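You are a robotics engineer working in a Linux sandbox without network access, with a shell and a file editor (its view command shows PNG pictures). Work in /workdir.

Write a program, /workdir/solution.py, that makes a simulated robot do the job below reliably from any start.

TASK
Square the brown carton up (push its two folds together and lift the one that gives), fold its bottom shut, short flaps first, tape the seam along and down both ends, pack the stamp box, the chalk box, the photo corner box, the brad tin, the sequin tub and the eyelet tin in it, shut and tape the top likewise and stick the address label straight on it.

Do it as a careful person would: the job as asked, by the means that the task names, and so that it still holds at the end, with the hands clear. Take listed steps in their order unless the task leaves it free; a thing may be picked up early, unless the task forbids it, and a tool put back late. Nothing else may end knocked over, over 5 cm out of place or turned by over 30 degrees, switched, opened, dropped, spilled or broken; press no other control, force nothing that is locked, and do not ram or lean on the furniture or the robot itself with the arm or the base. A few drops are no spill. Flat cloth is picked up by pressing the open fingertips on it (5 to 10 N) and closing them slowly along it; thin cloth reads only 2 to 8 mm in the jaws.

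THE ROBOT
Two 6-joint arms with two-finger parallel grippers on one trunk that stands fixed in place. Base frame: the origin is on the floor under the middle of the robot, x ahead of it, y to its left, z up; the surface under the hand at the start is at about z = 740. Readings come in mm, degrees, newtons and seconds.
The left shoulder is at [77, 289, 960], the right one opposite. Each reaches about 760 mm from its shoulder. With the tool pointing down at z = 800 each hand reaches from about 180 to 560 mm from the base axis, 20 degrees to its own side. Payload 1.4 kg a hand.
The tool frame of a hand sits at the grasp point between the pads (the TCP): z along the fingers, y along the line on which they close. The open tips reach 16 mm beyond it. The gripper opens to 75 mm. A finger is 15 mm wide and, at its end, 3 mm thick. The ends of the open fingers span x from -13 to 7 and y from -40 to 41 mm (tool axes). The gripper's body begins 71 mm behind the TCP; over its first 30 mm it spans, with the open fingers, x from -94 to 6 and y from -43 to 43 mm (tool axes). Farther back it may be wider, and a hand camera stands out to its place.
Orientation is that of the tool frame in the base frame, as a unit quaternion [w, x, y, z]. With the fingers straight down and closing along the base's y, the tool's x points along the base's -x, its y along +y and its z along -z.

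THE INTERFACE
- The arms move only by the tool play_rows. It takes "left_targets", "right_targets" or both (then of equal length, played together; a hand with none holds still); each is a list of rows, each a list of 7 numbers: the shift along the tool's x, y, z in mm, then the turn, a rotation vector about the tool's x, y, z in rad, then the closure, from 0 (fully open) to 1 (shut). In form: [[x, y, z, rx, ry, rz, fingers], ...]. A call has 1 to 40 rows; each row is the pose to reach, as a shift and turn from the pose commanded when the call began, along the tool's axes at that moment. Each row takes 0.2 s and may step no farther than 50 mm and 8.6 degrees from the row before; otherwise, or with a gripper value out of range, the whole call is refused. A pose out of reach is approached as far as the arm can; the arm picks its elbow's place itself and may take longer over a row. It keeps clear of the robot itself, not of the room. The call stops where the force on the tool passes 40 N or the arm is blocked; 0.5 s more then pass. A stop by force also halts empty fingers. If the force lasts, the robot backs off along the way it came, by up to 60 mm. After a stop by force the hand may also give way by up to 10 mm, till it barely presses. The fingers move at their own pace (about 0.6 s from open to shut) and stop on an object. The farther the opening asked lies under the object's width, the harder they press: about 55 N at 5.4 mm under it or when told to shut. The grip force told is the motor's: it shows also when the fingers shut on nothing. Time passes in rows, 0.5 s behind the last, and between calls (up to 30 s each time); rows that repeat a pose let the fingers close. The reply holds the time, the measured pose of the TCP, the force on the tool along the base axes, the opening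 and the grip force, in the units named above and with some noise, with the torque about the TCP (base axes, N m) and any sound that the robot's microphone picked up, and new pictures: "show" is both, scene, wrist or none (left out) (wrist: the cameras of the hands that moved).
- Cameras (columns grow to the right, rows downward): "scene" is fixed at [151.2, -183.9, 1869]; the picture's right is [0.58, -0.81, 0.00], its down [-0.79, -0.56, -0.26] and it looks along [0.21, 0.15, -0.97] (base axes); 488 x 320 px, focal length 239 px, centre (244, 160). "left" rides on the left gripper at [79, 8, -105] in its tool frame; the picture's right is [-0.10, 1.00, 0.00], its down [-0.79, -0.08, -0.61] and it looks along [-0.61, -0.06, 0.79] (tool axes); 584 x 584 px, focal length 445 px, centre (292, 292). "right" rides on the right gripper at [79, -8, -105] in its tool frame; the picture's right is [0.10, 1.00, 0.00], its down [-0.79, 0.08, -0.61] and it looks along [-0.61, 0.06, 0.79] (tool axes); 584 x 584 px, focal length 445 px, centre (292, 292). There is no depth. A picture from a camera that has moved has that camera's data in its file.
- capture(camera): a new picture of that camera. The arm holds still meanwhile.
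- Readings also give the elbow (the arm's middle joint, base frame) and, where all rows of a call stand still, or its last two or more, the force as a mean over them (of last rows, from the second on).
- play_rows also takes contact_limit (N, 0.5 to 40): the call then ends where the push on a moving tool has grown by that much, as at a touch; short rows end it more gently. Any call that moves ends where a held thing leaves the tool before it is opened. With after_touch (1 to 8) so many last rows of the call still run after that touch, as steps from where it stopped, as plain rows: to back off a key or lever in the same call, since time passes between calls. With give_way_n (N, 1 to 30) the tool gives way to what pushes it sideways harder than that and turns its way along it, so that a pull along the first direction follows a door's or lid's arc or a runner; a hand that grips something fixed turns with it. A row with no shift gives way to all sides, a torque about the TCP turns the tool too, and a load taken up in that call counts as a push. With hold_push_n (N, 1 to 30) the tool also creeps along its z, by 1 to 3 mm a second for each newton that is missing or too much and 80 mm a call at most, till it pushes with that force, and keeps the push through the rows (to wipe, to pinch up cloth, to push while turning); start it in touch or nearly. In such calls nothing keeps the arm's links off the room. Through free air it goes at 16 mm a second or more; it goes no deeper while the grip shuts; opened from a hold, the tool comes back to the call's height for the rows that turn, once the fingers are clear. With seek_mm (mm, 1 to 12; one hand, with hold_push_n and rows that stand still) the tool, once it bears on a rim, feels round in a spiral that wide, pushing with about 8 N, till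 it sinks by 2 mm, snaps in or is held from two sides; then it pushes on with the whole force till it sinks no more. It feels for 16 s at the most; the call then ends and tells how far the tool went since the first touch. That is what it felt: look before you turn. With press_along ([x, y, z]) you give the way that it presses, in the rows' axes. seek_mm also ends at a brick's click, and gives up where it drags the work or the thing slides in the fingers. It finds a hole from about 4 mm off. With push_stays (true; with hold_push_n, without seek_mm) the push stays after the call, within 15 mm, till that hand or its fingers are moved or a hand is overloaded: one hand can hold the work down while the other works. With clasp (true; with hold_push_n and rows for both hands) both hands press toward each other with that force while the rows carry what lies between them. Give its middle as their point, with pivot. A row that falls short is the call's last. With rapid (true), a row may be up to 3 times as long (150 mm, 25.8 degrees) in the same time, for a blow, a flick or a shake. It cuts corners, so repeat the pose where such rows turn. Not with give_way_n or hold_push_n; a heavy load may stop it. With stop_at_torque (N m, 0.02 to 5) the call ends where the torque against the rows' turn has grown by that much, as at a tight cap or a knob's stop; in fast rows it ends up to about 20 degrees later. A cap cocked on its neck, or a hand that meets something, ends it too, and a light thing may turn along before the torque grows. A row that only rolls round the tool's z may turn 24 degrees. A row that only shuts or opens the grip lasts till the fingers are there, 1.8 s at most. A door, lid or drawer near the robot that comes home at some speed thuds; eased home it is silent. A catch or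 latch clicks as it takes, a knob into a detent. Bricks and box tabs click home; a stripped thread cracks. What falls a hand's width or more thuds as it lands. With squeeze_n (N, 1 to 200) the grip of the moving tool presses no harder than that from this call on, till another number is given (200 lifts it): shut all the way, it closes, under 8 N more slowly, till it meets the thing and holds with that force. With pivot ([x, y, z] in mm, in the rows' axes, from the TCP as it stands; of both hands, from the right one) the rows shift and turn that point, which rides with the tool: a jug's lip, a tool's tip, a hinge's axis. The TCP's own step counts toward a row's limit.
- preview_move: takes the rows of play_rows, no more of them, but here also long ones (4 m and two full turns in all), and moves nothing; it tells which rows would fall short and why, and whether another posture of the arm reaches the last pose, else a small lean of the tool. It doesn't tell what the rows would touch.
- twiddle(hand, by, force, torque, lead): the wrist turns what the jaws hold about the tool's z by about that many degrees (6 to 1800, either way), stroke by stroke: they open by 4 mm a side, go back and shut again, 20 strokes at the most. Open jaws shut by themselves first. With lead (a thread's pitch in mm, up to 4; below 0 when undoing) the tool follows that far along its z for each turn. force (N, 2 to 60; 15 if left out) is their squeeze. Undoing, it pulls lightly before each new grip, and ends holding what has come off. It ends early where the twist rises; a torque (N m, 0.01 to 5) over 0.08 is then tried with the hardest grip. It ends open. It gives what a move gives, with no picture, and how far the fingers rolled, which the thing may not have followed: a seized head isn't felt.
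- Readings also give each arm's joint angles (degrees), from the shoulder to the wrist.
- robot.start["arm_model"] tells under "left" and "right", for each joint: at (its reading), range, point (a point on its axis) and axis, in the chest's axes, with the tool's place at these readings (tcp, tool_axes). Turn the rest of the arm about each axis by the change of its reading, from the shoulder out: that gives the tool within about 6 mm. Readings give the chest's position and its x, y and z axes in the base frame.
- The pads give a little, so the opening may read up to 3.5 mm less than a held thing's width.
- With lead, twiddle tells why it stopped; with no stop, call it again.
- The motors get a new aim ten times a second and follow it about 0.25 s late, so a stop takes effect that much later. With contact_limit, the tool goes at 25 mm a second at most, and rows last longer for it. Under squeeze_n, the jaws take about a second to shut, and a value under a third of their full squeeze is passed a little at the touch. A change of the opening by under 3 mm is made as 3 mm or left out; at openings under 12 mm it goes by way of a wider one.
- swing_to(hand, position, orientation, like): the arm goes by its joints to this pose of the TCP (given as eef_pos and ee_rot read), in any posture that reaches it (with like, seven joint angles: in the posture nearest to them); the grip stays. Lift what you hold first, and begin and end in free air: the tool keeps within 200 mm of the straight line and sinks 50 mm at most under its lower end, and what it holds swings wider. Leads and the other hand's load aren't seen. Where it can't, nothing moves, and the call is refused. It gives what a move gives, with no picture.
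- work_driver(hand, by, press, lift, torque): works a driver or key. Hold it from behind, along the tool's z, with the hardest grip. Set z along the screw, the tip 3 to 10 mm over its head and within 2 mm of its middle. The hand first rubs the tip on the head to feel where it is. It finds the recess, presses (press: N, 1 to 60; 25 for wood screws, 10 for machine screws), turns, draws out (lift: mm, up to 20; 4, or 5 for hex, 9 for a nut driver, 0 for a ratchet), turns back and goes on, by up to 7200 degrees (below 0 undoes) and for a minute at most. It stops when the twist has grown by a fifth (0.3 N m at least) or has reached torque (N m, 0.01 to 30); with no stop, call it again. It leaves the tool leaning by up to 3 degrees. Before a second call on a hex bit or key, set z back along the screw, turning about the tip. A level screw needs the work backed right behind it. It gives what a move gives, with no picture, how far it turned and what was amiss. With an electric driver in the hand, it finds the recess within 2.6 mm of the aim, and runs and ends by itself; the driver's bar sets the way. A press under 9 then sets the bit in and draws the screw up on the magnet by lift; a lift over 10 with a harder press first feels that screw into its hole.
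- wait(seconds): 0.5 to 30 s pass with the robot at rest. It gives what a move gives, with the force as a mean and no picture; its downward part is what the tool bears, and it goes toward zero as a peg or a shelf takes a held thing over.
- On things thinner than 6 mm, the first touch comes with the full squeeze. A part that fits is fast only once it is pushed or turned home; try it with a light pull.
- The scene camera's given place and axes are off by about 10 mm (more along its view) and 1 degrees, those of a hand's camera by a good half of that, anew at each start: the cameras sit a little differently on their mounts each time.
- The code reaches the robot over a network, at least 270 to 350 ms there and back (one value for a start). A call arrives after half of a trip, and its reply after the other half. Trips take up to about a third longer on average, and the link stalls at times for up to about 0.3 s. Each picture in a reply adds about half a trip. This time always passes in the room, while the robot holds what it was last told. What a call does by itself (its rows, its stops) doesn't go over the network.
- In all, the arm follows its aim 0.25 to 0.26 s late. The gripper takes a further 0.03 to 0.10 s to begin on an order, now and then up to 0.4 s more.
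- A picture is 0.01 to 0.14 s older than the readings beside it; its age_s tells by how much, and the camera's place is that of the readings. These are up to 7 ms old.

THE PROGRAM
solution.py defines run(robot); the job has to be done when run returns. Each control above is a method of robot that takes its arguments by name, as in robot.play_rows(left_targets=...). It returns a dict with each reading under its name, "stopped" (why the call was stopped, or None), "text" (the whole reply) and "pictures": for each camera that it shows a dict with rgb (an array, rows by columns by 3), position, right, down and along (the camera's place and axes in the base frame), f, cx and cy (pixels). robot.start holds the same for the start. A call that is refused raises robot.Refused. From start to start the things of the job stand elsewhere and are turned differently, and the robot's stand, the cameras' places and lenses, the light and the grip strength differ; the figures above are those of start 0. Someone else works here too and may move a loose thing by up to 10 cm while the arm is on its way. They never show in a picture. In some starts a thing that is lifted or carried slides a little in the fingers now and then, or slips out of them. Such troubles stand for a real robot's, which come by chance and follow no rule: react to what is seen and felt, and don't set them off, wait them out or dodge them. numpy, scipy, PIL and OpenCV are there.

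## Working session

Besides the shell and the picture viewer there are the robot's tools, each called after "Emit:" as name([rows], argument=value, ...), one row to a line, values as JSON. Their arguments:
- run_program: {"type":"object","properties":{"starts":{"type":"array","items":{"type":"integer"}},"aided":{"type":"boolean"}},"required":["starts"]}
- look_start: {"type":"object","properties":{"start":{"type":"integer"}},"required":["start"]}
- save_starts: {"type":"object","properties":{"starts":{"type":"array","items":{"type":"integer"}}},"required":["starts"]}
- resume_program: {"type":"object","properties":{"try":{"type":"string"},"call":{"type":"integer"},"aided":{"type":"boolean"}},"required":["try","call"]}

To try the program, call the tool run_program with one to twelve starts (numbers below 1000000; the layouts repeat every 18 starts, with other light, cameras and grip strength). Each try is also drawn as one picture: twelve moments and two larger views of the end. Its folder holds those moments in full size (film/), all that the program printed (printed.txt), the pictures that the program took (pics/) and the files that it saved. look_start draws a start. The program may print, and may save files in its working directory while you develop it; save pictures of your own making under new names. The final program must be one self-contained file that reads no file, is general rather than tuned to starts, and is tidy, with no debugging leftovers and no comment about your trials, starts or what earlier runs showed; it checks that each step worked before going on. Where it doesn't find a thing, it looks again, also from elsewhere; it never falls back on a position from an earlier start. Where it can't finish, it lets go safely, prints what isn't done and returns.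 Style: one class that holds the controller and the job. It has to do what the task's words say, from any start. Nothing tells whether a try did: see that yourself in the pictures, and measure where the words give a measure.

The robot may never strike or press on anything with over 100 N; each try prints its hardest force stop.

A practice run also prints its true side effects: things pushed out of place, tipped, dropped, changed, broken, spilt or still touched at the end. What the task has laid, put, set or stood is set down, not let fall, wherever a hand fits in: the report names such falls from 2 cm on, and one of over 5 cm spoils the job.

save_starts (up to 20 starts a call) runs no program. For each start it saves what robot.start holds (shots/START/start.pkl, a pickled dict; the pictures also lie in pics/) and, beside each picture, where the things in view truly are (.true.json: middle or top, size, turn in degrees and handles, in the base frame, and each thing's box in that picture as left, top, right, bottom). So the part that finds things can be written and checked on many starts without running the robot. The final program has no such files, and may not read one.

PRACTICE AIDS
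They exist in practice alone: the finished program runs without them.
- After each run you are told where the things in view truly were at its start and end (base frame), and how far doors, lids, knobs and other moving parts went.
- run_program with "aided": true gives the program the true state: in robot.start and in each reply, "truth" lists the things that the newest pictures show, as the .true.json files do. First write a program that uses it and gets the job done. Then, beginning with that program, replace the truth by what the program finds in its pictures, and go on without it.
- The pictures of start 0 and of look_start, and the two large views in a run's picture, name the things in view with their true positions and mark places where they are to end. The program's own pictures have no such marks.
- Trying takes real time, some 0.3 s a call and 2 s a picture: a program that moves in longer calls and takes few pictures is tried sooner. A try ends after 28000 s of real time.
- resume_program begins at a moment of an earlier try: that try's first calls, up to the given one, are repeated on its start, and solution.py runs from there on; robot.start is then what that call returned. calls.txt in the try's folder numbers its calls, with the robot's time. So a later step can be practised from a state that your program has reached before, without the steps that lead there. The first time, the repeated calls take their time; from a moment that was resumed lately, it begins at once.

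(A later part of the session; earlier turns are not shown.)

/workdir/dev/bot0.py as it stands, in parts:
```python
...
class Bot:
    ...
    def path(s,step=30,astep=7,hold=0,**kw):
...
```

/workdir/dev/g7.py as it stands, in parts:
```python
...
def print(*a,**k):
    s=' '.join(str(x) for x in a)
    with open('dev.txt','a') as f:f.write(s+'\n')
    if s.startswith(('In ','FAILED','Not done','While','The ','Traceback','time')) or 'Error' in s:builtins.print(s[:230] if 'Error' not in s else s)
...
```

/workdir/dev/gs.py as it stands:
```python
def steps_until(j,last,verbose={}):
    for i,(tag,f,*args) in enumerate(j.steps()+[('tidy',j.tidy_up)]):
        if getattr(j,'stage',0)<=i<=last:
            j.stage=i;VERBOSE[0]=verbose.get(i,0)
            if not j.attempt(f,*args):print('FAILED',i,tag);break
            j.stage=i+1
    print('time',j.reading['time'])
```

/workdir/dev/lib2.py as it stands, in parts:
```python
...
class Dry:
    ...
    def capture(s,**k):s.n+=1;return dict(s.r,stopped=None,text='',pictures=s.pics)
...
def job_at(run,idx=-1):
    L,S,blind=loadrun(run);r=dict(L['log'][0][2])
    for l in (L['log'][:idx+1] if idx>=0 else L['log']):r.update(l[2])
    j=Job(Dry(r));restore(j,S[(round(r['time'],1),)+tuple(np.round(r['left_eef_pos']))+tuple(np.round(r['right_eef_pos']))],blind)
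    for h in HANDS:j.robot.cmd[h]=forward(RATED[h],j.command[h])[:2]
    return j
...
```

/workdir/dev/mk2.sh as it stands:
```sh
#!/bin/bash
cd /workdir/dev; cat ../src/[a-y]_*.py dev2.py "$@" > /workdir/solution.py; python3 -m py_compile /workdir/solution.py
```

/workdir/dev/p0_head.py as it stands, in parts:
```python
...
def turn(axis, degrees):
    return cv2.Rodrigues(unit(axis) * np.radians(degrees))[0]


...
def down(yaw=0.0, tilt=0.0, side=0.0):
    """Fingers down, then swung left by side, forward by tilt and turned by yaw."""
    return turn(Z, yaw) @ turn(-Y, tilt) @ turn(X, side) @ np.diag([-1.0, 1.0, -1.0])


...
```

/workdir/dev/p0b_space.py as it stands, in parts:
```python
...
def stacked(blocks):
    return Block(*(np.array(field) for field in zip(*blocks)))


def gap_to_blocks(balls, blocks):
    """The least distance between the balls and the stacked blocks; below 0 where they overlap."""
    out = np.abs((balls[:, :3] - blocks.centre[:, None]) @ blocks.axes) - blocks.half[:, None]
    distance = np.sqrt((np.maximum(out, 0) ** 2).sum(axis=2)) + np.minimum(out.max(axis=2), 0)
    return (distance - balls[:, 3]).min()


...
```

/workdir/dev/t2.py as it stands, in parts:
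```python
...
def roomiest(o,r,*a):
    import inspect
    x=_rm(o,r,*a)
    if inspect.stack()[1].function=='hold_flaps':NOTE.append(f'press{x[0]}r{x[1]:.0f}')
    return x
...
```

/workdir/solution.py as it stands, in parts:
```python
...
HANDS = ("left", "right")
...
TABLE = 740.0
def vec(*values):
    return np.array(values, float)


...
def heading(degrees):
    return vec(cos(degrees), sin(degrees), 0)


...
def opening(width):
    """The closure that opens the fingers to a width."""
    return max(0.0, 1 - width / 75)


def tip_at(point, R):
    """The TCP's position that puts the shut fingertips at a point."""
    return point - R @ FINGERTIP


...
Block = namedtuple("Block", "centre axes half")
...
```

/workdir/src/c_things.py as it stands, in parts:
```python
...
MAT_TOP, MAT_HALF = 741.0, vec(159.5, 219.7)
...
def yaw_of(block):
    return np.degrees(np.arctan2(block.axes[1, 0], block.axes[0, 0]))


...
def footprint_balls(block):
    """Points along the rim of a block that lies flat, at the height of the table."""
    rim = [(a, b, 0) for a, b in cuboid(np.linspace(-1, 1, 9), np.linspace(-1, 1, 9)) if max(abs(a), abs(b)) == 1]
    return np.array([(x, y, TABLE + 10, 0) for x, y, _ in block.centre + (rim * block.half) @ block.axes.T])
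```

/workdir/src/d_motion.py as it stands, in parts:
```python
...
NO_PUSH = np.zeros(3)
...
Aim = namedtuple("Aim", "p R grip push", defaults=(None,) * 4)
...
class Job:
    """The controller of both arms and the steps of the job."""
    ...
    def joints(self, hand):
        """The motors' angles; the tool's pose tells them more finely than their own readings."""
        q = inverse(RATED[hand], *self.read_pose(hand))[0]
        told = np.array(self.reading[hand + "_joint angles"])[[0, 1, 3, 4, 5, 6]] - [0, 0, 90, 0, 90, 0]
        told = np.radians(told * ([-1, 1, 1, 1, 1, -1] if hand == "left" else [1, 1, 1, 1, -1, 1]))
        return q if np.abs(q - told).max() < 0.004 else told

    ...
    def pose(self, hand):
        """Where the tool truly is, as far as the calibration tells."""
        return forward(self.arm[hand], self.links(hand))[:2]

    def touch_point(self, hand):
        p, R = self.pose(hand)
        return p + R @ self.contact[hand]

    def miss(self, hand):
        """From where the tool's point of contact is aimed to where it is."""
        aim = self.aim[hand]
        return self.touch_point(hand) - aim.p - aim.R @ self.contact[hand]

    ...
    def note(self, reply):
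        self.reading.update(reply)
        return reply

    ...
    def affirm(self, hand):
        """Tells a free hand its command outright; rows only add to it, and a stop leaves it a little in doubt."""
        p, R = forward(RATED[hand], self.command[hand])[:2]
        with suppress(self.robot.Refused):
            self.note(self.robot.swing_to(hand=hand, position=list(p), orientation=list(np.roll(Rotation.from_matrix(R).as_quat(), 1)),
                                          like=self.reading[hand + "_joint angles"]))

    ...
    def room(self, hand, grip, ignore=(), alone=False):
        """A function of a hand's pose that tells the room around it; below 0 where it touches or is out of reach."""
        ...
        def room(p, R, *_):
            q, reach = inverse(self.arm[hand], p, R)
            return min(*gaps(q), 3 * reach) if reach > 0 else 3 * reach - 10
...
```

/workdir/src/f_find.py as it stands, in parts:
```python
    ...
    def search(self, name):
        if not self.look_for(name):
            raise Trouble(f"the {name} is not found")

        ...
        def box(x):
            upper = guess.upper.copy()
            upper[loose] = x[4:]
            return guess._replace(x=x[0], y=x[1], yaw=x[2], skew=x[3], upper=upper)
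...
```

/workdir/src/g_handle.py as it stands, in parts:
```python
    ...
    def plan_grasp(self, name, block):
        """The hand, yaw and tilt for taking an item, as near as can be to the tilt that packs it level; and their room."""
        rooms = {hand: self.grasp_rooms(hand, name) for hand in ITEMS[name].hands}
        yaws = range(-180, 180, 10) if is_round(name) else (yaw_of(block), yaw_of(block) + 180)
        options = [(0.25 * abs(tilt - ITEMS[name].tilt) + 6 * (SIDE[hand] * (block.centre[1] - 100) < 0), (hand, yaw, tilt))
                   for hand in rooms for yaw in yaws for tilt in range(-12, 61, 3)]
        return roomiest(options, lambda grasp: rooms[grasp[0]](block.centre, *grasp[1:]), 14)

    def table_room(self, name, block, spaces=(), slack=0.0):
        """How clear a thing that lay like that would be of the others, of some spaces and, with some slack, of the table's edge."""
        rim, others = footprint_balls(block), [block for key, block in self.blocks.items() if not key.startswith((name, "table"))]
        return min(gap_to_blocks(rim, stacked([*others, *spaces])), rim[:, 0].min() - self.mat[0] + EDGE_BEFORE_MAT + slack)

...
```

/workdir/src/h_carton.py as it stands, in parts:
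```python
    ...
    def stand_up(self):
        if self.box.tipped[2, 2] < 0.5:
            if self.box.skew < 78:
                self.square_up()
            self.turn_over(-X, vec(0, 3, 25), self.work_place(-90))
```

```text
truly, parts that move: brown carton left wall turns from 90 (shut) to 0 (open) degrees: 2 at the start, 2 to 135 on the way, 89.7 at the end; brown carton left bottom flap turns from 90 (shut) to 0 (open) degrees: 0 at the start, 0 to 154 on the way, 89.7 at the end; brown carton front bottom flap turns from 90 (shut) to 0 (open) degrees: 0 at the start, -3.1 to 90.4 on the way, 90 at the end; brown carton left top flap turns from 90 (shut) to 0 (open) degrees: 0 at the start, -0.2 to 139 on the way, 89.9 at the end; brown carton front top flap turns from 90 (shut) to 0 (open) degrees: 0 at the start, -0.1 to 90.3 on the way, 90.2 at the end; brown carton back wall turns from 90 (shut) to 0 (open) degrees: 178 at the start, 45 to 178 on the way, 90.3 at the end; brown carton back bottom flap turns from 90 (shut) to 0 (open) degrees: 0 at the start, -3.1 to 90.3 on the way, 90 at the end; brown carton right top flap turns from 90 (shut) to 0 (open) degrees: -0 at the start, -0.2 to 139 on the way, 89.9 at the end
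In pack, a move was stopped (a pose was out of reach).
time 1889.4

start 54: the program ran to its end; ended at 2233 s after 829 calls; force stops 1, the hardest at 40 N; side effects: none; picture: runs/131_start54/film.png
truly, at the start (base frame, mm): brown carton middle [335.0, 109.0, 743.0], turned -78.0 degrees; stamp box middle [253.0, -226.0, 755.0], turned -111.0 degrees; brown carton inside top [291.0, 99.0, 825.0], turned -78.0 degrees; chalk box middle [398.0, -221.0, 751.0], turned -35.0 degrees; photo corner box middle [530.0, -193.0, 758.0], turned -120.0 degrees; brad tin middle [317.0, -395.0, 752.0], turned 94.0 degrees; sequin tub middle [615.0, -235.0, 759.0], turned 104.0 degrees; eyelet tin middle [593.0, 504.0, 755.0], turned -25.0 degrees; address label middle [485.0, -379.0, 815.0], turned -60.0 degrees; brown carton left wall middle [329.0, 138.0, 750.0], turned to 2.0 degrees (shut 90.0, open 0.0); brown carton left bottom flap middle [243.0, 119.0, 750.0], turned to 0.0 degrees (shut 90.0, open 0.0); brown carton front bottom flap middle [246.0, 89.0, 743.0], turned to 0.0 degrees (shut 90.0, open 0.0); brown carton left top flap middle [414.0, 157.0, 750.0], turned to 0.0 degrees (shut 90.0, open 0.0); brown carton right bottom flap middle [290.0, -96.0, 746.0], turned to -0.0 degrees (shut 90.0, open 0.0); brown carton front top flap middle [424.0, 128.0, 743.0], turned to 0.0 degrees (shut 90.0, open 0.0); brown carton right wall middle [376.0, -77.0, 746.0], turned to 2.0 degrees (shut 90.0, open 0.0)
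truly, at the end (base frame, mm): address label middle [450.0, 51.0, 847.0], turned -47.0 degrees; red tape gun middle [395.0, 328.0, 769.0], turned 0.0 degrees; brown carton front top flap middle [395.0, 108.0, 845.0], turned to 90.0 degrees (shut 90.0, open 0.0); label feeder middle [507.0, -366.0, 777.0], turned -60.0 degrees; brown carton left top flap middle [367.0, 31.0, 841.0], turned to 90.0 degrees (shut 90.0, open 0.0); brown carton back top flap middle [449.0, 45.0, 844.0], turned to 90.2 degrees (shut 90.0, open 0.0); brown carton left wall middle [336.0, 4.0, 794.0], turned to 89.8 degrees (shut 90.0, open 0.0)
truly, parts that move: brown carton left wall turns from 90 (shut) to 0 (open) degrees: 2 at the start, 2 to 135 on the way, 89.8 at the end; brown carton left bottom flap turns from 90 (shut) to 0 (open) degrees: 0 at the start, 0 to 155.2 on the way, 89.7 at the end; brown carton front bottom flap turns from 90 (shut) to 0 (open) degrees: 0 at the start, -2.4 to 90.4 on the way, 90 at the end; brown carton left top flap turns from 90 (shut) to 0 (open) degrees: 0 at the start, -0.7 to 139 on the way, 90 at the end; brown carton right bottom flap turns from 90 (shut) to 0 (open) degrees: -0 at the start, -0.6 to 145.3 on the way, 89.7 at the end; brown carton front top flap turns from 90 (shut) to 0 (open) degrees: 0 at the start, -0.2 to 90.3 on the way, 90 at the end; brown carton right wall turns from 90 (shut) to 0 (open) degrees: 2 at the start, 2 to 135 on the way, 89.8 at the end; brown carton back wall turns from 90 (shut) to 0 (open) degrees: 178 at the start, 45 to 178 on the way, 90.2 at the end
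In park_gun, a move was stopped (stopped in row 1 (left hand): the force on the tool passed its limit at 40 N (the readings are from after the stop); the commanded pose is now the measured one).
In pack, the eyelet tin is caught on its way down.
In fold_long_flaps, a move was stopped (a pose was out of reach).
time 2233.2

start 67: the program ran to its end; ended at 2176 s after 798 calls; force stops 0; side effects: none; picture: runs/131_start67/film.png
truly, at the start (base frame, mm): brown carton middle [425.0, 170.0, 743.0], turned -90.0 degrees; stamp box middle [331.0, -165.0, 756.0], turned -69.0 degrees; brown carton inside top [380.0, 170.0, 825.0], turned -90.0 degrees; chalk box middle [490.0, -179.0, 751.0], turned -44.0 degrees; photo corner box middle [358.0, -383.0, 757.0], turned -137.0 degrees; brad tin middle [370.0, -288.0, 752.0], turned 91.0 degrees; sequin tub middle [595.0, -206.0, 759.0], turned 71.0 degrees; eyelet tin middle [623.0, 488.0, 755.0], turned -158.0 degrees; address label middle [545.0, -308.0, 815.0], turned -90.0 degrees; brown carton left bottom flap middle [338.0, 200.0, 750.0], turned to 0.0 degrees (shut 90.0, open 0.0); brown carton front bottom flap middle [334.0, 170.0, 743.0], turned to 0.0 degrees (shut 90.0, open 0.0); brown carton left wall middle [425.0, 200.0, 750.0], turned to 2.0 degrees (shut 90.0, open 0.0); brown carton back bottom flap middle [334.0, 10.0, 753.0], turned to 0.0 degrees (shut 90.0, open 0.0); brown carton right bottom flap middle [338.0, -20.0, 746.0], turned to -0.0 degrees (shut 90.0, open 0.0); brown carton back wall middle [425.0, 10.0, 753.0], turned to 178.0 degrees (shut 90.0, open 0.0); brown carton right wall middle [425.0, -20.0, 746.0], turned to 2.0 degrees (shut 90.0, open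 0.0)
truly, at the end (base frame, mm): brown carton middle [400.0, 110.0, 794.0], turned 31.0 degrees; address label middle [462.0, 0.0, 846.0], turned -60.0 degrees; red tape gun middle [447.0, 373.0, 769.0], turned 0.0 degrees; brown carton front top flap middle [421.0, 75.0, 844.0], turned to 90.1 degrees (shut 90.0, open 0.0); label feeder middle [571.0, -308.0, 777.0], turned -90.0 degrees; brown carton left wall middle [346.0, -18.0, 794.0], turned to 89.7 degrees (shut 90.0, open 0.0); brown carton right top flap middle [503.0, 76.0, 841.0], turned to 90.0 degrees (shut 90.0, open 0.0); brown carton right wall middle [538.0, 97.0, 794.0], turned to 89.7 degrees (shut 90.0, open 0.0); brown carton back top flap middle [463.0, 4.0, 844.0], turned to 90.3 degrees (shut 90.0, open 0.0); brown carton back wall middle [484.0, -31.0, 794.0], turned to 90.3 degrees (shut 90.0, open 0.0)
truly, parts that move: brown carton left bottom flap turns from 90 (shut) to 0 (open) degrees: 0 at the start, -0.8 to 148.5 on the way, 89.7 at the end; brown carton front bottom flap turns from 90 (shut) to 0 (open) degrees: 0 at the start, -1.8 to 90.3 on the way, 90 at the end; brown carton left wall turns from 90 (shut) to 0 (open) degrees: 2 at the start, 2 to 135 on the way, 89.7 at the end; brown carton back bottom flap turns from 90 (shut) to 0 (open) degrees: 0 at the start, -1.6 to 90.3 on the way, 90 at the end; brown carton right bottom flap turns from 90 (shut) to 0 (open) degrees: -0 at the start, -0 to 147.4 on the way, 89.7 at the end; brown carton back wall turns from 90 (shut) to 0 (open) degrees: 178 at the start, 45 to 178 on the way, 90.3 at the end; brown carton right wall turns from 90 (shut) to 0 (open) degrees: 2 at the start, 2 to 135 on the way, 89.7 at the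 end; brown carton right top flap turns from 90 (shut) to 0 (open) degrees: -0 at the start, -0.5 to 138.9 on the way, 90 at the end
In tape_seam, the tape does not run out along the seam.
In tape_seam, a move was stopped (stopped in row 23 (left hand): the held thing left the tool; the commanded pose is now the measured one).
time 2175.8
```

```bash
cd /workdir/dev; export OMP_NUM_THREADS=1; cat lg.py c11.py; cat > c15.py <<'E'
exec(open('lib2.py').read())
j=job_at('131_start71',470);name='stamp box'
for n,b in j.blocks.items():
    if not n.startswith('box'):print(n,b.centre,round(yaw_of(b)))
print(j.mat,j.box[:3]);print(j.plan_grasp(name,j.blocks[name]))
block=j.blocks[name];grip=opening(14)
mat = Block(vec(*j.mat[:2], TABLE), turn(Z, j.mat[2]), vec(*MAT_HALF - 8, 50));print('matgap',gap_to_blocks(footprint_balls(block), stacked([mat])))
rooms = {hand: j.room(hand, grip, (name,), True) for hand in HANDS};shifted = lambda shift: block._replace(centre=block.centre + shift)
def aim(yaw, tilt, shift, push=NO_PUSH):return Aim(tip_at(block.centre + block.half[2] * Z + shift, down(yaw, tilt)), down(yaw, tilt), grip, push)
def plan_press(shift):
    options = [(0.1 * abs(tilt), (hand, yaw, tilt)) for hand in HANDS for yaw in range(-120, 121, 20) for tilt in range(-40, 46, 5)]
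    return roomiest(options, lambda way: (rooms[way[0]](*aim(*way[1:], at)) for at in (0, shift, 45 * Z, shift + 45 * Z)), 14)
print(plan_press(0*Z))
for L in(45,70,100,130):
  for w in range(0,360,20):
    s=L*heading(w);a=min(j.table_room(name, shifted(part * s), [mat]) + 12 * (1 - part) for part in (1, 0.7, 0.4));b=min(j.table_room(name, shifted(part * s), []) + 12 * (1 - part) for part in (1, 0.7, 0.4))
    if b>-8:print(L,w,round(a),round(b),round(j.plan_grasp(name,shifted(s))[1]),round(plan_press(s)[1]))
E
python3 c15.py
```

```text
exec(open('lib2.py').read())
run=sys.argv[1];L,S,blind=loadrun(run)
for n in range(int(sys.argv[2]),int(sys.argv[3])+1):
    l=L['log'][n];j=job_at(run,n);r=j.reading
    hs=[h for h in HANDS if h+'_targets' in l[1]]
    print(n,l[0][:4],*[f"{h[0]}{len(l[1][h+'_targets'])} {j.touch_point(h).round()} e{j.miss(h).round()} F{np.round(r[h+'_wrist_force'])} w{j.width(h):.0f}".replace('.','').replace('  ',' ') for h in hs],l[2]['stopped'] or '')
exec(open('lib2.py').read())
run,name,a,b=sys.argv[1],sys.argv[2],int(sys.argv[3]),int(sys.argv[4])
L,S,blind=loadrun(run);_l=(L,S,blind);loadrun=lambda r:_l;last=None
for n in range(a,b):
    l=L['log'][n];t=[t for t in l[2].get('truth',[]) if t['name']==name];j=job_at(run,n);bl=j.blocks.get(name)
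    s=None if bl is None else (*bl.centre[:2].round(),round(yaw_of(bl)))
    if t or s!=last:print(n,l[0][:4],l[1].get('camera',''),'truth',(np.array(t[0]['centre']).round(),round(t[0]['yaw']),t[0].get('tilt')) if t else '','belief',s and np.array(s))
    last=s
    if l[0]=='play_rows' and len(sys.argv)>5:
        for h in HANDS:
            if h+'_targets' in l[1]:print('      ',n,h[0],len(l[1][h+'_targets']),j.touch_point(h).round(),j.miss(h).round(),j.aim[h].push,round(j.width(h)))
table [500.   0. 640.] 0
wall [ 500.  -689.4 1000. ] 0
leaflet [633.8 -10.2 859.6] 0
feeder [ 463.7 -407.6  777.5] 0
feeder label [ 441.2 -406.9  815. ] 0
stamp box [ 210.8 -265.1  755. ] 17
chalk box [ 273.8 -506.   751. ] 102
brad tin [ 322.2 -373.9  752. ] 0
sequin tub [ 410.5 -235.4  759. ] 0
eyelet tin [515.1 445.8 755. ] 0
photo corner box [ 340. -290.  757.] -90
gun [296. 534. 769.] 100
[321.6  -9.4  -0.1] (np.float64(395.5468568497577), np.float64(9.579438215039831), np.float64(-59.77285957118527))
(('right', np.float64(17.48325842695408), -12), np.float64(-29.960406494277777))
matgap 10.567082610461114
(('right', -60, -30), 14)
45 0 10 20 -15 14
45 20 -5 23 -18 14
45 40 -18 33 -24 14
45 60 -28 48 -30 13
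45 80 -34 43 -30 14
45 100 -34 27 -30 12
45 120 -28 13 -30 4
45 140 -18 1 -37 -6
45 160 -7 -7 -44 -13
45 200 -7 -7 -53 -13
45 220 1 1 -35 -6
45 240 13 13 -32 4
45 260 27 27 -30 12
45 280 35 43 -30 14
45 300 33 39 -30 14
45 320 29 31 -24 14
45 340 23 23 -18 14
70 0 -5 -5 8 10
70 20 -14 8 4 12
70 40 -35 31 -7 12
70 60 -40 52 -24 11
70 80 -40 47 -30 14
70 100 -40 23 -30 11
70 120 -39 0 -37 -7
70 240 0 0 -20 -7
70 260 23 23 -30 11
70 280 29 29 -30 14
70 300 14 14 -24 14
70 320 11 11 -7 14
70 340 -1 -1 4 9
100 20 -24 9 7 10
100 40 -40 34 4 11
100 60 -40 56 -26 11
100 80 -40 49 -30 14
100 100 -40 18 -30 6
100 260 18 18 -19 7
100 280 24 24 -30 14
100 320 -3 -3 2 11
130 20 -34 11 -8 10
130 40 -40 38 -1 11
130 60 -40 56 -18 12
130 80 -40 51 -26 14
130 100 -40 13 -30 0
130 260 13 13 -15 4
130 280 19 19 -27 13
```

```bash
cd /workdir/runs; grep -n -v '^    [0-9]' 131_start69/dev.txt | sed -n 1,75p | cut -c1-190
```

```text
1:find_things 0-35
2:park_gun 35-49
3:clear_away['stamp box'] 49-51
4:clear_away['chalk box'] 51-53
5:clear_away['photo corner box'] 53-55
6:clear_away['brad tin'] 55-57
7:clear_away['sequin tub'] 57-59
8:clear_away['eyelet tin'] 59-61
9:  [72] box [463.  46. -89.   3.] [0. 0. 0. 0.] q0.99 err[0.3 0.4 0. ] -0.4 W2/178 B0/-0/0/0 T0/-/-/0
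10:  crack -0.5
11:  [84] box [467.  56. -90.  26.] [0. 0. 0. 0.] q0.98 err[ 0.5 -0.6  0. ] -1.4 W25/155 B0/-0/0/0 T0/-/-/0
12:  [99] box [467.  13. -91.  88.] [0. 0. 0. 0.] q0.97 err[-2.2  0.1  0. ] 0.9 W88/92 B0/-0/-/0 T-/-/-/0
13:square_up 61-99
14:    fit n2 wide0 q0.81 [420.7 -36.7 -93.9  86.5] [0. 0. 0. 0.]
15:    fit n2 wide1 q0.83 [ 431.9  -37.  -126.8   71.1] [0. 0. 0. 0.]
16:    fit n4 wide0 q0.78 [418.9 -38.9 -95.4  88.1] [0. 0. 0. 0.]
17:    fit n4 wide1 q0.79 [410.2 -63.3 -80.5 108.6] [0. 0. 0. 0.]
18:    fit n6 wide0 q0.77 [429.3 -35.  -92.6  88.3] [0. 0. 0. 0.]
19:    fit n6 wide1 q0.74 [437.9 -58.5 -88.5  93.3] [0. 0. 0. 0.]
20:In stand_up, the carton is not as it should be.
21:    fit n2 wide0 q0.82 [415.9 -28.4 -92.3  92.8] [0. 0. 0. 0.]
22:  [132] box [462. -56. -89.  68.] [0. 0. 0. 0.] q0.99 err[-2.9 -0.9  0. ] 0.6 W69/111 B0/-0/0/0 T-/-/-/0
23:  [147] box [477.   7. -92.  93.] [0. 0. 0. 0.] q0.96 err[ 1.8 -2.4  0. ] -0.3 W92/88 B0/-0/-/0 T1/-/-/0
24:    fit n2 wide0 q0.90 [417.3 -38.3 -90.   90.4] [0. 0. 0. 0.]
25:    fit n2 wide1 q0.88 [417.  -40.4 -90.7  86. ] [0. 0. 0. 0.]
26:    fit n4 wide0 q0.84 [417.  -37.2 -90.4  91. ] [0. 0. 0. 0.]
27:    fit n4 wide1 q0.82 [415.9 -48.4 -88.7  96.2] [0. 0. 0. 0.]
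28:    fit n6 wide0 q0.81 [421.5 -40.9 -93.4  93.7] [0. 0. 0. 0.]
29:    fit n6 wide1 q0.79 [428.4 -47.6 -85.5  94.7] [0. 0. 0. 0.]
30:In stand_up, the carton is not as it should be.
31:    fit n2 wide0 q0.84 [418.7 -40.6 -90.7  91.2] [0. 0. 0. 0.]
32:  [178] box [464. -58. -90.  76.] [0. 0. 0. 0.] q0.99 err[-1.5 -4.2  0. ] -0.3 W76/104 B0/-0/-/0 T-/-/-/0
33:  [193] box [479.   9. -92.  93.] [0. 0. 0. 0.] q0.96 err[ 1.9 -0.5  0. ] 0.7 W93/87 B0/-0/-/0 T-/-/-/0
34:    fit n2 wide0 q0.80 [422.2 -33.3 -92.   92.2] [0. 0. 0. 0.]
35:    fit n2 wide1 q0.79 [424.6 -37.1 -94.6  88.8] [0. 0. 0. 0.]
36:    fit n4 wide0 q0.80 [416.3 -59.2 -88.7 109.2] [0. 0. 0. 0.]
37:    fit n4 wide1 q0.78 [419.8 -57.2 -89.5  98.4] [0. 0. 0. 0.]
38:    fit n6 wide0 q0.80 [440.  -59.8 -88.1 102. ] [0. 0. 0. 0.]
39:    fit n6 wide1 q0.78 [444.2 -60.1 -90.1  99.3] [0. 0. 0. 0.]
40:In stand_up, the carton is not as it should be.
41:    fit n2 wide0 q0.83 [420.1 -36.8 -91.3  87.8] [0. 0. 0. 0.]
42:  [224] box [466. -56. -91.  74.] [0. 0. 0. 0.] q0.99 err[-3.4 -2.4  0. ] -0.7 W73/107 B0/-0/-/0 T-/-/-/0
43:  [239] box [482.   7. -95.  93.] [0. 0. 0. 0.] q0.96 err[ 3.7 -2.9  0. ] -1.8 W93/87 B0/-0/-/0 T-/-/-/0
44:    fit n2 wide0 q0.83 [418.8 -34.4 -94.2  92. ] [0. 0. 0. 0.]
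45:    fit n2 wide1 q0.80 [405.3 -49.4 -84.8 121.7] [0. 0. 0. 0.]
46:    fit n4 wide0 q0.80 [416.3 -41.6 -93.3  98.4] [0. 0. 0. 0.]
47:    fit n4 wide1 q0.79 [415.9 -54.5 -92.   95.5] [0. 0. 0. 0.]
48:    fit n6 wide0 q0.79 [428.3 -48.5 -90.7  97.8] [0. 0. 0. 0.]
49:    fit n6 wide1 q0.77 [424.9 -51.8 -90.5  94.1] [0. 0. 0. 0.]
50:In stand_up, the carton is not as it should be.
51:    fit n2 wide0 q0.84 [416.8 -37.3 -92.7  90.7] [0. 0. 0. 0.]
52:  [270] box [463. -60. -93.  75.] [0. 0. 0. 0.] q0.98 err[-1.2 -5.   0. ] -1.5 W73/107 B0/-0/-/0 T-/-/-/0
53:  [285] box [482.   8. -95.  93.] [0. 0. 0. 0.] q0.98 err[ 2.3 -0.1  0. ] 0.7 W93/87 B0/-0/-/0 T-/-/-/0
54:    fit n2 wide0 q0.87 [425.5 -32.  -93.3  91. ] [0. 0. 0. 0.]
55:    fit n2 wide1 q0.87 [422.7 -50.6 -95.   78.2] [0. 0. 0. 0.]
56:    fit n4 wide0 q0.81 [423.1 -38.8 -94.5  91. ] [0. 0. 0. 0.]
57:    fit n4 wide1 q0.80 [417.2 -58.3 -95.1  75.1] [0. 0. 0. 0.]
58:    fit n6 wide0 q0.79 [430.2 -43.3 -94.   93.1] [0. 0. 0. 0.]
59:    fit n6 wide1 q0.77 [428.2 -52.  -92.3  97.6] [0. 0. 0. 0.]
60:In stand_up, the carton is not as it should be.
61:    fit n2 wide0 q0.79 [420.6 -30.4 -93.4  91.2] [0. 0. 0. 0.]
62:  [316] box [465. -56. -92.  72.] [0. 0. 0. 0.] q0.99 err[-3.4  0.1  0. ] 0.5 W72/108 B0/-0/-/0 T-/-/-/0
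63:  [331] box [476.  11. -94.  93.] [0. 0. 0. 0.] q0.96 err[-3.2  0.7  0. ] 0.6 W93/87 B0/-0/-/0 T-/-/-/0
64:    fit n2 wide0 q0.90 [423.5 -32.5 -94.4  92.6] [0. 0. 0. 0.]
65:    fit n2 wide1 q0.87 [423.4 -32.5 -93.7  91.6] [0. 0. 0. 0.]
66:    fit n4 wide0 q0.83 [421.1 -39.6 -92.8  95. ] [0. 0. 0. 0.]
67:    fit n4 wide1 q0.82 [421.2 -52.1 -90.4  96.4] [0. 0. 0. 0.]
68:    fit n6 wide0 q0.80 [437.2 -40.6 -92.8  96.1] [0. 0. 0. 0.]
69:    fit n6 wide1 q0.78 [445.2 -54.6 -89.9  95.9] [0. 0. 0. 0.]
70:In stand_up, the carton is not as it should be.
71:    fit n2 wide0 q0.88 [422.4 -33.1 -93.4  91.6] [0. 0. 0. 0.]
72:  [362] box [466. -53. -93.  76.] [0. 0. 0. 0.] q0.99 err[-3.6 -1.4  0. ] -0.5 W76/104 B0/-0/-/0 T-/-/-/0
73:  [377] box [488.   8. -96.  93.] [0. 0. 0. 0.] q0.97 err[5.4 0.  0. ] 0.5 W93/87 B0/-0/-/0 T-/-/-/0
74:  [389] box [355. -19. -98.  93.] [0. 0. 0. 0.] q0.94 err[-36.1 -27.1  -1. ] 23.7 W97/83 B0/-0/1/0 T-/-/-/-
75:stand_up 99-389
```

```bash
cd /workdir/dev; export OMP_NUM_THREADS=1; python3 lg.py 131_start69 99 118; echo; python3 lg.py 131_start69 378 389;  grep -n -v '^    [0-9]' ../runs/131_start69/dev.txt | sed -n 75,110p | cut -c1-190; cat pv.py
```

```text
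99 capt 
100 swin 
101 swin 
102 play l23 [443 156 823] e[-2 2 -1] F[2 2 6] w0 
103 play r17 [ 436 -129 830] e[ 0 -0 -0] F[ 2 -1 4] w0 
104 play l4 [448 134 829] e[ 4 -2 5] F[-3 3 5] w0 r4 [ 445 -107 838] e[5 2 6] F[-3 -3 6] w0 
105 play l4 [447 125 831] e[ 3 -4 7] F[-3 10 6] w0 r4 [443 -97 841] e[4 5 9] F[ -4 -11  6] w0 
106 play l27 [430 94 919] e[ -2 -33 10] F[-12  1 -2] w0 r27 [437 -68 917] e[-2 35 8] F[-14  1 -2] w0 
107 play l2 [430 94 913] e[ -2 -33 11] F[ 0 -2 4] w0 r2 [439 -68 912] e[-0 35 10] F[ 1 -0 3] w0 
108 play l6 [433 128 901] e[ 1 -6 -1] F[-0 -1 4] w0 r6 [443 -99 906] e[ 3 11 4] F[5 1 5] w0 
109 play l2 [433 146 898] e[ 1 -2 -4] F[ 0 -1 3] w0 r2 [ 443 -118 902] e[ 3 6 -0] F[9 0 3] w0 
110 play l27 [ 323 124 1090] e[ 0 -0 -0] F[ 4 -4 4] w75 
111 play r15 [ 284 -149 1059] e[-2 -2 -0] F[5 2 4] w75 
112 capt 
113 capt 
114 play l21 [ 272  54 1088] e[-2 1 0] F[-4 3 -6] w75 
115 play r13 [ 236 -55 1084] e[ 1 1 -1] F[ 1 -0 -2] w75 
116 capt 
117 capt 
118 play l22 [ 402 187 1086] e[-2 -1 -1] F[-6 1 -6] w75 

378 play l22 [474 151 820] e[-2 0 -4] F[ 1 -1 4] w0 
379 play r20 [ 446 -131 830] e[-0 0 0] F[2 0 4] w0 
380 play l4 [479 132 829] e[ 4 -0 5] F[-3 2 2] w0 r4 [ 458 -111 838] e[ 6 -0 6] F[-3 -3 5] w0 
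381 play l4 [475 120 830] e[ 1 -5 6] F[-4 9 4] w0 r4 [ 456 -100 839] e[4 4 8] F[ -5 -12  5] w0 
382 play l27 [432 104 920] e[ 0 -23 11] F[-14  3 -3] w0 r27 [440 -78 914] e[-0 25 5] F[-13 -3 -2] w0 
383 play l2 [431 102 916] e[ -1 -25 14] F[0 1 4] w0 r2 [441 -75 912] e[ 2 28 10] F[ 0 -0 2] w0 
384 play l6 [431 128 906] e[-1 -6 4] F[-1 -1 2] w0 r6 [ 440 -103 901] e[ 1 7 -1] F[0 1 3] w0 
385 play l2 [432 147 903] e[-0 -1 1] F[-2 -1 2] w0 r2 [ 442 -121 901] e[ 2 3 -1] F[5 1 1] w0 
386 play l24 [ 317 129 1071] e[-0 0 -1] F[ 3 -6 6] w75 
387 play r16 [ 287 -146 1060] e[ 1 -2 0] F[5 3 6] w75 
388 capt 
389 capt 
75:stand_up 99-389
76:In fold_short_flaps, the flap is not between the fingers.
77:  [405] box [370. -30. -87.  82.] [0. 0. 0. 0.] q0.90 err[-35.8 -31.1  -1. ] 28.8 W91/- B0/-0/2/0 T-/-0/-/-
78:In fold_short_flaps, the flap is not between the fingers.
79:  [419] box [389. -36. -94.  81.] [0. 0. 0. 0.] q0.92 err[-24.6 -14.   -1. ] 17.0 W88/- B0/-0/2/0 T-/-0/-/-
80:  [430] box [428.   3. -61.  76.] [0. 0. 0. 0.] q0.98 err[-2.1 -3.5 -1. ] 0.1 W75/- B0/-0/-0/0 T1/-/-/-
81:  bend (0, 42.0, 7) True calls [45, 3, 3, 3, 37, 37]
82:In fold_short_flaps, no hand reaches the flap.
83:  [449] box [438.   9. -66.  82.] [14.  0.  0.  0.] q0.99 err[-0.7 -0.8 -1. ] -0.0 W82/- B0/14/-0/-1 T1/-/-/-
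84:  bend (2, 42.0, 7) True calls [44, 2, 3, 2, 37, 37]
85:  [461] box [436.  12. -66.  82.] [12.  0. 14.  0.] q0.98 err[ 0.2 -0.5 -1. ] 0.9 W83/- B15/14/-1/-1 T1/-/-/-
86:  [473] box [441.   9. -66.  88.] [87.  0. 87.  0.] q0.96 err[-1.5 -0.5 -1. ] 0.1 W88/92 B95/95/-1/-1 T-/-/-/-
87:fold_short_flaps 389-473
88:  [486] box [437. -22.  40.  88.] [87.  0. 87.  0.] q0.98 err[-2.1 -2.7 -1. ] 0.5 W-/92 B91/88/0/-1 T-/1/-/-
89:  [497] box [444.  32.  29.  88.] [87.  0. 87.  0.] q0.97 err[-1.9 -0.6 -1. ] 0.2 W-/92 B91/88/0/0 T-/1/-/-
90:  bend (1, 42.0, 7) True calls [44, 2, 2, 2, 37, 37]
91:  bend (3, 42.0, 7) True calls [44, 3, 3, 3, 37, 37]
92:  [516] box [444.  33.  29.  87.] [87. 12. 87. 12.] q0.98 err[-0.5 -1.2 -1. ] 0.4 W-/92 B91/88/14/14 T-/1/-/-
93:  [531] box [448.  28.  30.  87.] [87. 53. 87. 53.] q0.92 err[ 0.2 -2.9 -1. ] 1.0 W-/92 B91/89/53/52 T-/1/-/-
94:fold_long_flaps 473-531
95:  [542] box [447.  30.  29.  89.] [90. 90. 90. 90.] q0.98 err[-0.3 -1.  -1. ] -0.2 W88/92 B91/90/90/90 T-/-/-/-
96:  held [14.6 -4.2  1.1] [15.  54.  57.8] place [441.5  33.1  29.5]
98:  gun -131 handle [-2.6  1.4 -2.4] middle [-2.6  0.4 -4.3] tilt 91
99:  boxoff -131 [0.7 0.7 1. ] 0.2
101:  TEXT 558 heard: rip
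103:  TEXT 559 heard: rip
106:  TEXT 561 heard: rip
110:  TEXT 564 heard: rip
113:  gun -80 handle [-4.6 -1.  -2.3] middle [-4.4 -2.6 -5.7] tilt 90
114:  boxoff -80 [-2.5  1.6  1. ] 0.2
115:  TEXT 569 heard: rip
117:  TEXT 570 heard: rip
119:  TEXT 571 heard: rip, rip
121:  TEXT 572 heard: rip
123:  TEXT 573 heard: rip
125:  TEXT 574 heard: rip
exec(open('lib2.py').read())
# usage: pv.py run n1 n2 ... : hand views at calls
run=sys.argv[1];L,S,blind=loadrun(run);want=[int(a) for a in sys.argv[2:]]
print([n for n,*_ in L['views']])
show([rich(v).rgb for n,v,st,T in L['views'] if n in want],min(3,len(want)) if len(want)!=4 else 2,.75 if len(want)<5 else .6)
```

```bash
cd /workdir/dev; export OMP_NUM_THREADS=1; cat > c16.py <<'E'
exec(open('lib2.py').read())
import re,os
_ld=loadrun
for d in sorted(glob.glob('/workdir/runs/13[01]_*')):
    run=os.path.basename(d);t=open(d+'/dev.txt').read();m=re.search(r'stand_up (\d+)-(\d+)',t);a,b=int(m[1]),int(m[2]);X_=_ld(run);loadrun=lambda r:X_;L=X_[0]
    two=[n for n in range(a,b) if 'left_targets' in L['log'][n][1] and 'right_targets' in L['log'][n][1]]
    n=[n for n in two if len(L['log'][n][1]['left_targets'])>18][0];j0=job_at(run,n-1);j1=job_at(run,n);j2=job_at(run,b)
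    print(run,b-a,'x',round(j0.box.x),'skew',round(j0.box.skew),round(j2.box.skew),*[j0.miss(h).round() for h in HANDS],'|',*[j1.miss(h).round() for h in HANDS],*[np.round(j0.reading[h+'_wrist_force']) for h in HANDS])
E
python3 c16.py; python3 pv.py 131_start69 112 113 | cut -c1-50
```

```text
130_start36 14 x 402 skew 89 91 [ 3. -4.  3.] [4. 4. 7.] | [ 1. -2. -8.] [ 3.  5. -7.] [-4. 10.  7.] [ -4. -11.   5.]
130_start38 14 x 403 skew 88 89 [ 4. -4.  5.] [2. 4. 6.] | [ 2. -3. -5.] [ 2.  5. -8.] [-3. 12.  5.] [ -5. -14.   5.]
130_start39 14 x 399 skew 89 88 [ 4. -2.  4.] [5. 6. 9.] | [-1. -4. -2.] [ 4.  3. -8.] [-3. 12.  7.] [ -4. -12.   7.]
130_start40 14 x 408 skew 89 91 [ 4. -4.  8.] [6. 4. 9.] | [ 4. -3. -1.] [ 3.  4. -2.] [-5. 12.  5.] [ -4. -12.   5.]
130_start41 14 x 416 skew 88 88 [ 5. -2.  7.] [4. 4. 7.] | [-0. -3. -3.] [ 5.  3. -7.] [-4. 13.  4.] [ -4. -11.   4.]
130_start42 14 x 403 skew 88 89 [ 5. -2.  7.] [3. 5. 7.] | [ 2. -3. -7.] [ 4.  5. -4.] [-4. 12.  5.] [ -4. -11.   4.]
130_start43 14 x 416 skew 89 88 [ 7. -2.  7.] [10.  5. 13.] | [ 2. -4. -5.] [ 8.  3. -3.] [-4. 11.  6.] [ -4. -11.   2.]
130_start44 14 x 428 skew 88 92 [ 3. -3.  6.] [3. 6. 9.] | [-0. -2. -4.] [ 2.  6. -7.] [-4. 11.  6.] [ -5. -12.   6.]
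130_start49 14 x 400 skew 90 93 [ 3. -3.  4.] [ 4.  5. 10.] | [ 3. -3. -6.] [ 3.  5. -4.] [-4. 11.  5.] [ -5. -13.   5.]
130_start52 14 x 408 skew 88 89 [ 5. -2.  7.] [4. 4. 5.] | [-0. -3. -3.] [ 4.  4. -9.] [-5. 12.  6.] [ -3. -12.   3.]
130_start53 14 x 415 skew 88 90 [ 7. -1.  7.] [ 4.  6. 11.] | [ 8. -2. -2.] [-2.  4. -4.] [-2. 11.  5.] [ -6. -13.   5.]
131_start54 14 x 412 skew 89 88 [ 2. -4.  4.] [4. 4. 6.] | [-4. -3. -5.] [  3.   5. -15.] [-4. 10.  6.] [ -4. -12.   2.]
131_start55 14 x 401 skew 89 90 [ 7. -4.  9.] [8. 3. 9.] | [ 6. -5. -4.] [ 4.  3. -5.] [-4. 12.  5.] [ -4. -12.   4.]
131_start56 14 x 395 skew 88 89 [ 3. -5.  8.] [7. 3. 9.] | [ 2. -4. -4.] [ 2.  4. -5.] [-2. 11.  6.] [ -5. -12.   2.]
131_start57 14 x 407 skew 89 94 [ 5. -0.  5.] [ 2.  8. 11.] | [  5.  -0. -12.] [-3.  8.  2.] [-3. 12.  4.] [ -5. -12.   3.]
131_start63 14 x 413 skew 89 90 [ 5. -2.  4.] [5. 4. 9.] | [ 5. -2. -5.] [ 1.  5. -4.] [-2. 11.  4.] [ -4. -11.   2.]
131_start64 14 x 406 skew 89 89 [ 6. -2.  7.] [ 6.  5. 10.] | [-2. -4. -1.] [ 7.  3. -8.] [-5. 11.  7.] [ -4. -12.   6.]
131_start65 14 x 404 skew 89 89 [ 5. -4.  6.] [4. 3. 4.] | [  2.  -3. -10.] [ 4.  5. -9.] [-2. 11.  7.] [ -4. -12.   5.]
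131_start66 14 x 416 skew 89 91 [ 2. -4.  6.] [2. 4. 5.] | [ 5. -4. -7.] [-1.  4. -7.] [-3. 11.  5.] [ -4. -12.   5.]
131_start67 14 x 400 skew 89 94 [ 8. -4.  5.] [0. 4. 7.] | [ 10.  -4. -15.] [ 0.  5. -2.] [-3. 11.  6.] [ -4. -12.   4.]
131_start68 14 x 459 skew 89 90 [ 4. -5.  8.] [3. 3. 5.] | [ 2. -6. -8.] [-2.  4.  1.] [-3. 12.  5.] [ -3. -11.   1.]
131_start69 290 x 467 skew 88 93 [ 3. -4.  7.] [4. 5. 9.] | [ -2. -33.  10.] [-2. 35.  8.] [-3. 10.  6.] [ -4. -11.   6.]
131_start71 14 x 405 skew 89 85 [ 3. -5.  6.] [-2.  3. -0.] | [-1. -4. -6.] [  4.   3. -10.] [-3. 12.  4.] [ -4. -11.   6.]
[5, 7, 9, 11, 13, 15, 17, 19, 21, 23, 25, 27, 29, 
```

View /workdir/v/a.png

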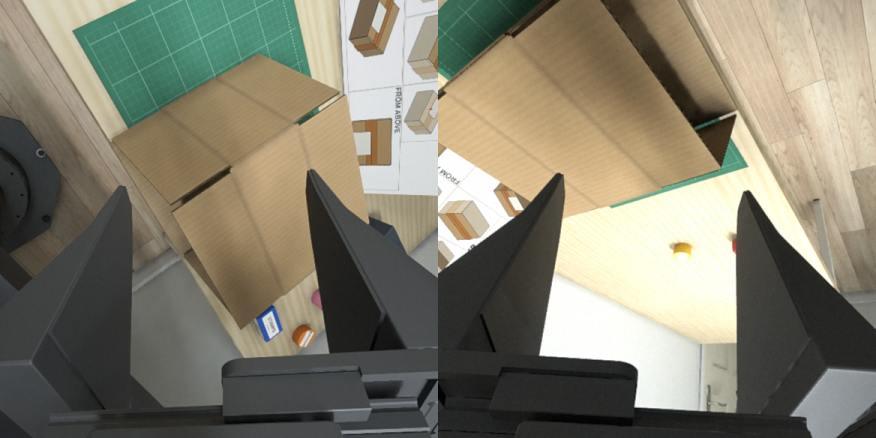

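```bash
cd /workdir/dev; cat > g9.py <<'E'
_both=Job.both
def tr(j,tag):
    j.note(j.robot.capture(camera='scene'));T=j.robot.T
    g=lambda n:T[n] if n in T and T[n]['n']==j.robot.n else None
    builtins.print(tag,[ (n[:5],np.round(g(n)['centre']).astype(int).tolist(),round(g(n).get('now',-1)),round(g(n)['yaw']),g(n).get('tilt')) for n in('carton','left wall','right wall','back wall') if g(n)],*[f"{j.touch_point(h).round()}e{j.miss(h).round()}".replace('.','').replace('  ',' ') for h in HANDS])
def both(j,*st,**k):
    if len(st)==7 and k.get('speed')==100:
        builtins.print([np.degrees(j.joints(h)).round() for h in HANDS],[j.pose(h)[1][:,2].round(2)*100 for h in HANDS])
        tr(j,'pre')
        for i,s in enumerate(st):_both(j,s,**k);tr(j,i)
    else:_both(j,*st,**k)
Job.both=both
def experiment(j):
    for h in HANDS:j.affirm(h)
    tr(j,'start');j.stand_up()
E
./mk2.sh gs.py g7.py g9.py
```

```text
(no output)
```

Emit:
resume_program(try="131_start69", call=99, aided=true)

```text
start 69: the program ran to its end; ended at 250 s after 3 calls; force stops 0; side effects: none; picture: runs/132_start69/film.png
truly, at the start (base frame, mm): brown carton middle [472.0, 37.0, 743.0], turned -79.0 degrees; stamp box middle [415.0, -396.0, 755.0], turned -94.0 degrees; brown carton inside top [429.0, 29.0, 825.0], turned -79.0 degrees; chalk box middle [637.0, -282.0, 751.0], turned 91.0 degrees; photo corner box middle [495.0, -282.0, 757.0], turned -118.0 degrees; brad tin middle [481.0, -530.0, 752.0], turned -146.0 degrees; sequin tub middle [560.0, -465.0, 759.0], turned -102.0 degrees; eyelet tin middle [629.0, 436.0, 755.0], turned -117.0 degrees; address label middle [685.0, -430.0, 815.0], turned -74.0 degrees; brown carton back bottom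 flap middle [412.0, -137.0, 753.0], turned to 0.0 degrees (shut 90.0, open 0.0); brown carton left bottom flap middle [381.0, 51.0, 750.0], turned to 0.0 degrees (shut 90.0, open 0.0); brown carton front bottom flap middle [383.0, 20.0, 743.0], turned to 0.0 degrees (shut 90.0, open 0.0); brown carton back wall middle [502.0, -120.0, 753.0], turned to 178.0 degrees (shut 90.0, open 0.0); brown carton left wall middle [467.0, 67.0, 750.0], turned to 2.0 degrees (shut 90.0, open 0.0); brown carton back top flap middle [592.0, -103.0, 753.0], turned to 0.0 degrees (shut 90.0, open 0.0); brown carton left top flap middle [553.0, 83.0, 750.0], turned to 0.0 degrees (shut 90.0, open 0.0)
truly, at the end (base frame, mm): brown carton middle [469.0, 16.0, 743.0], turned -92.0 degrees; stamp box middle [415.0, -396.0, 755.0], turned -94.0 degrees; brown carton inside top [425.0, 18.0, 825.0], turned -92.0 degrees; photo corner box middle [495.0, -282.0, 757.0], turned -118.0 degrees; brad tin middle [481.0, -530.0, 752.0], turned -146.0 degrees; eyelet tin middle [629.0, 436.0, 755.0], turned -117.0 degrees; brown carton back bottom flap middle [378.0, 16.0, 907.0], turned to 0.0 degrees (shut 90.0, open 0.0); brown carton right bottom flap middle [378.0, -94.0, 825.0], turned to -0.0 degrees (shut 90.0, open 0.0); brown carton back wall middle [469.0, 13.0, 907.0], turned to 91.5 degrees (shut 90.0, open 0.0); brown carton left bottom flap middle [386.0, 129.0, 825.0], turned to 0.0 degrees (shut 90.0, open 0.0); brown carton right wall middle [466.0, -97.0, 825.0], turned to 88.5 degrees (shut 90.0, open 0.0); brown carton left wall middle [473.0, 126.0, 825.0], turned to 88.5 degrees (shut 90.0, open 0.0); brown carton back top flap middle [560.0, 10.0, 907.0], turned to 0.0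 degrees (shut 90.0, open 0.0); brown carton right top flap middle [553.0, -100.0, 825.0], turned to -0.0 degrees (shut 90.0, open 0.0); brown carton left top flap middle [560.0, 123.0, 825.0], turned to 1.2 degrees (shut 90.0, open 0.0); brown carton front bottom flap middle [378.0, 19.0, 743.0], turned to 0.2 degrees (shut 90.0, open 0.0)
truly, parts that move: brown carton back bottom flap turns from 90 (shut) to 0 (open) degrees: 0 at the start, 0 to 0 on the way, 0 at the end; brown carton left bottom flap turns from 90 (shut) to 0 (open) degrees: 0 at the start, 0 to 0 on the way, 0 at the end; brown carton front bottom flap turns from 90 (shut) to 0 (open) degrees: 0 at the start, 0 to 0.2 on the way, 0.2 at the end; brown carton back wall turns from 90 (shut) to 0 (open) degrees: 178 at the start, 45 to 178 on the way, 91.5 at the end; brown carton left wall turns from 90 (shut) to 0 (open) degrees: 2 at the start, 2 to 135 on the way, 88.5 at the end; brown carton back top flap turns from 90 (shut) to 0 (open) degrees: 0 at the start, 0 to 0 on the way, 0 at the end; brown carton left top flap turns from 90 (shut) to 0 (open) degrees: 0 at the start, 0 to 3.5 on the way, 1.2 at the end; brown carton front top flap turns from 90 (shut) to 0 (open) degrees: 0 at the start, 0 to 0.3 on the way, 0.3 at the end
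Traceback (most recent call last):
  File "solution.py", line 2246, in run
  File "solution.py", line 2346, in experiment
  File "solution.py", line 2336, in tr
KeyError: 'yaw'
```

```bash
cd /workdir/dev; sed -i "s/round(g(n)\['yaw'\])/round(g(n).get('yaw',0))/" g9.py; ./mk2.sh gs.py g7.py g9.py
```

```text
(no output)
```

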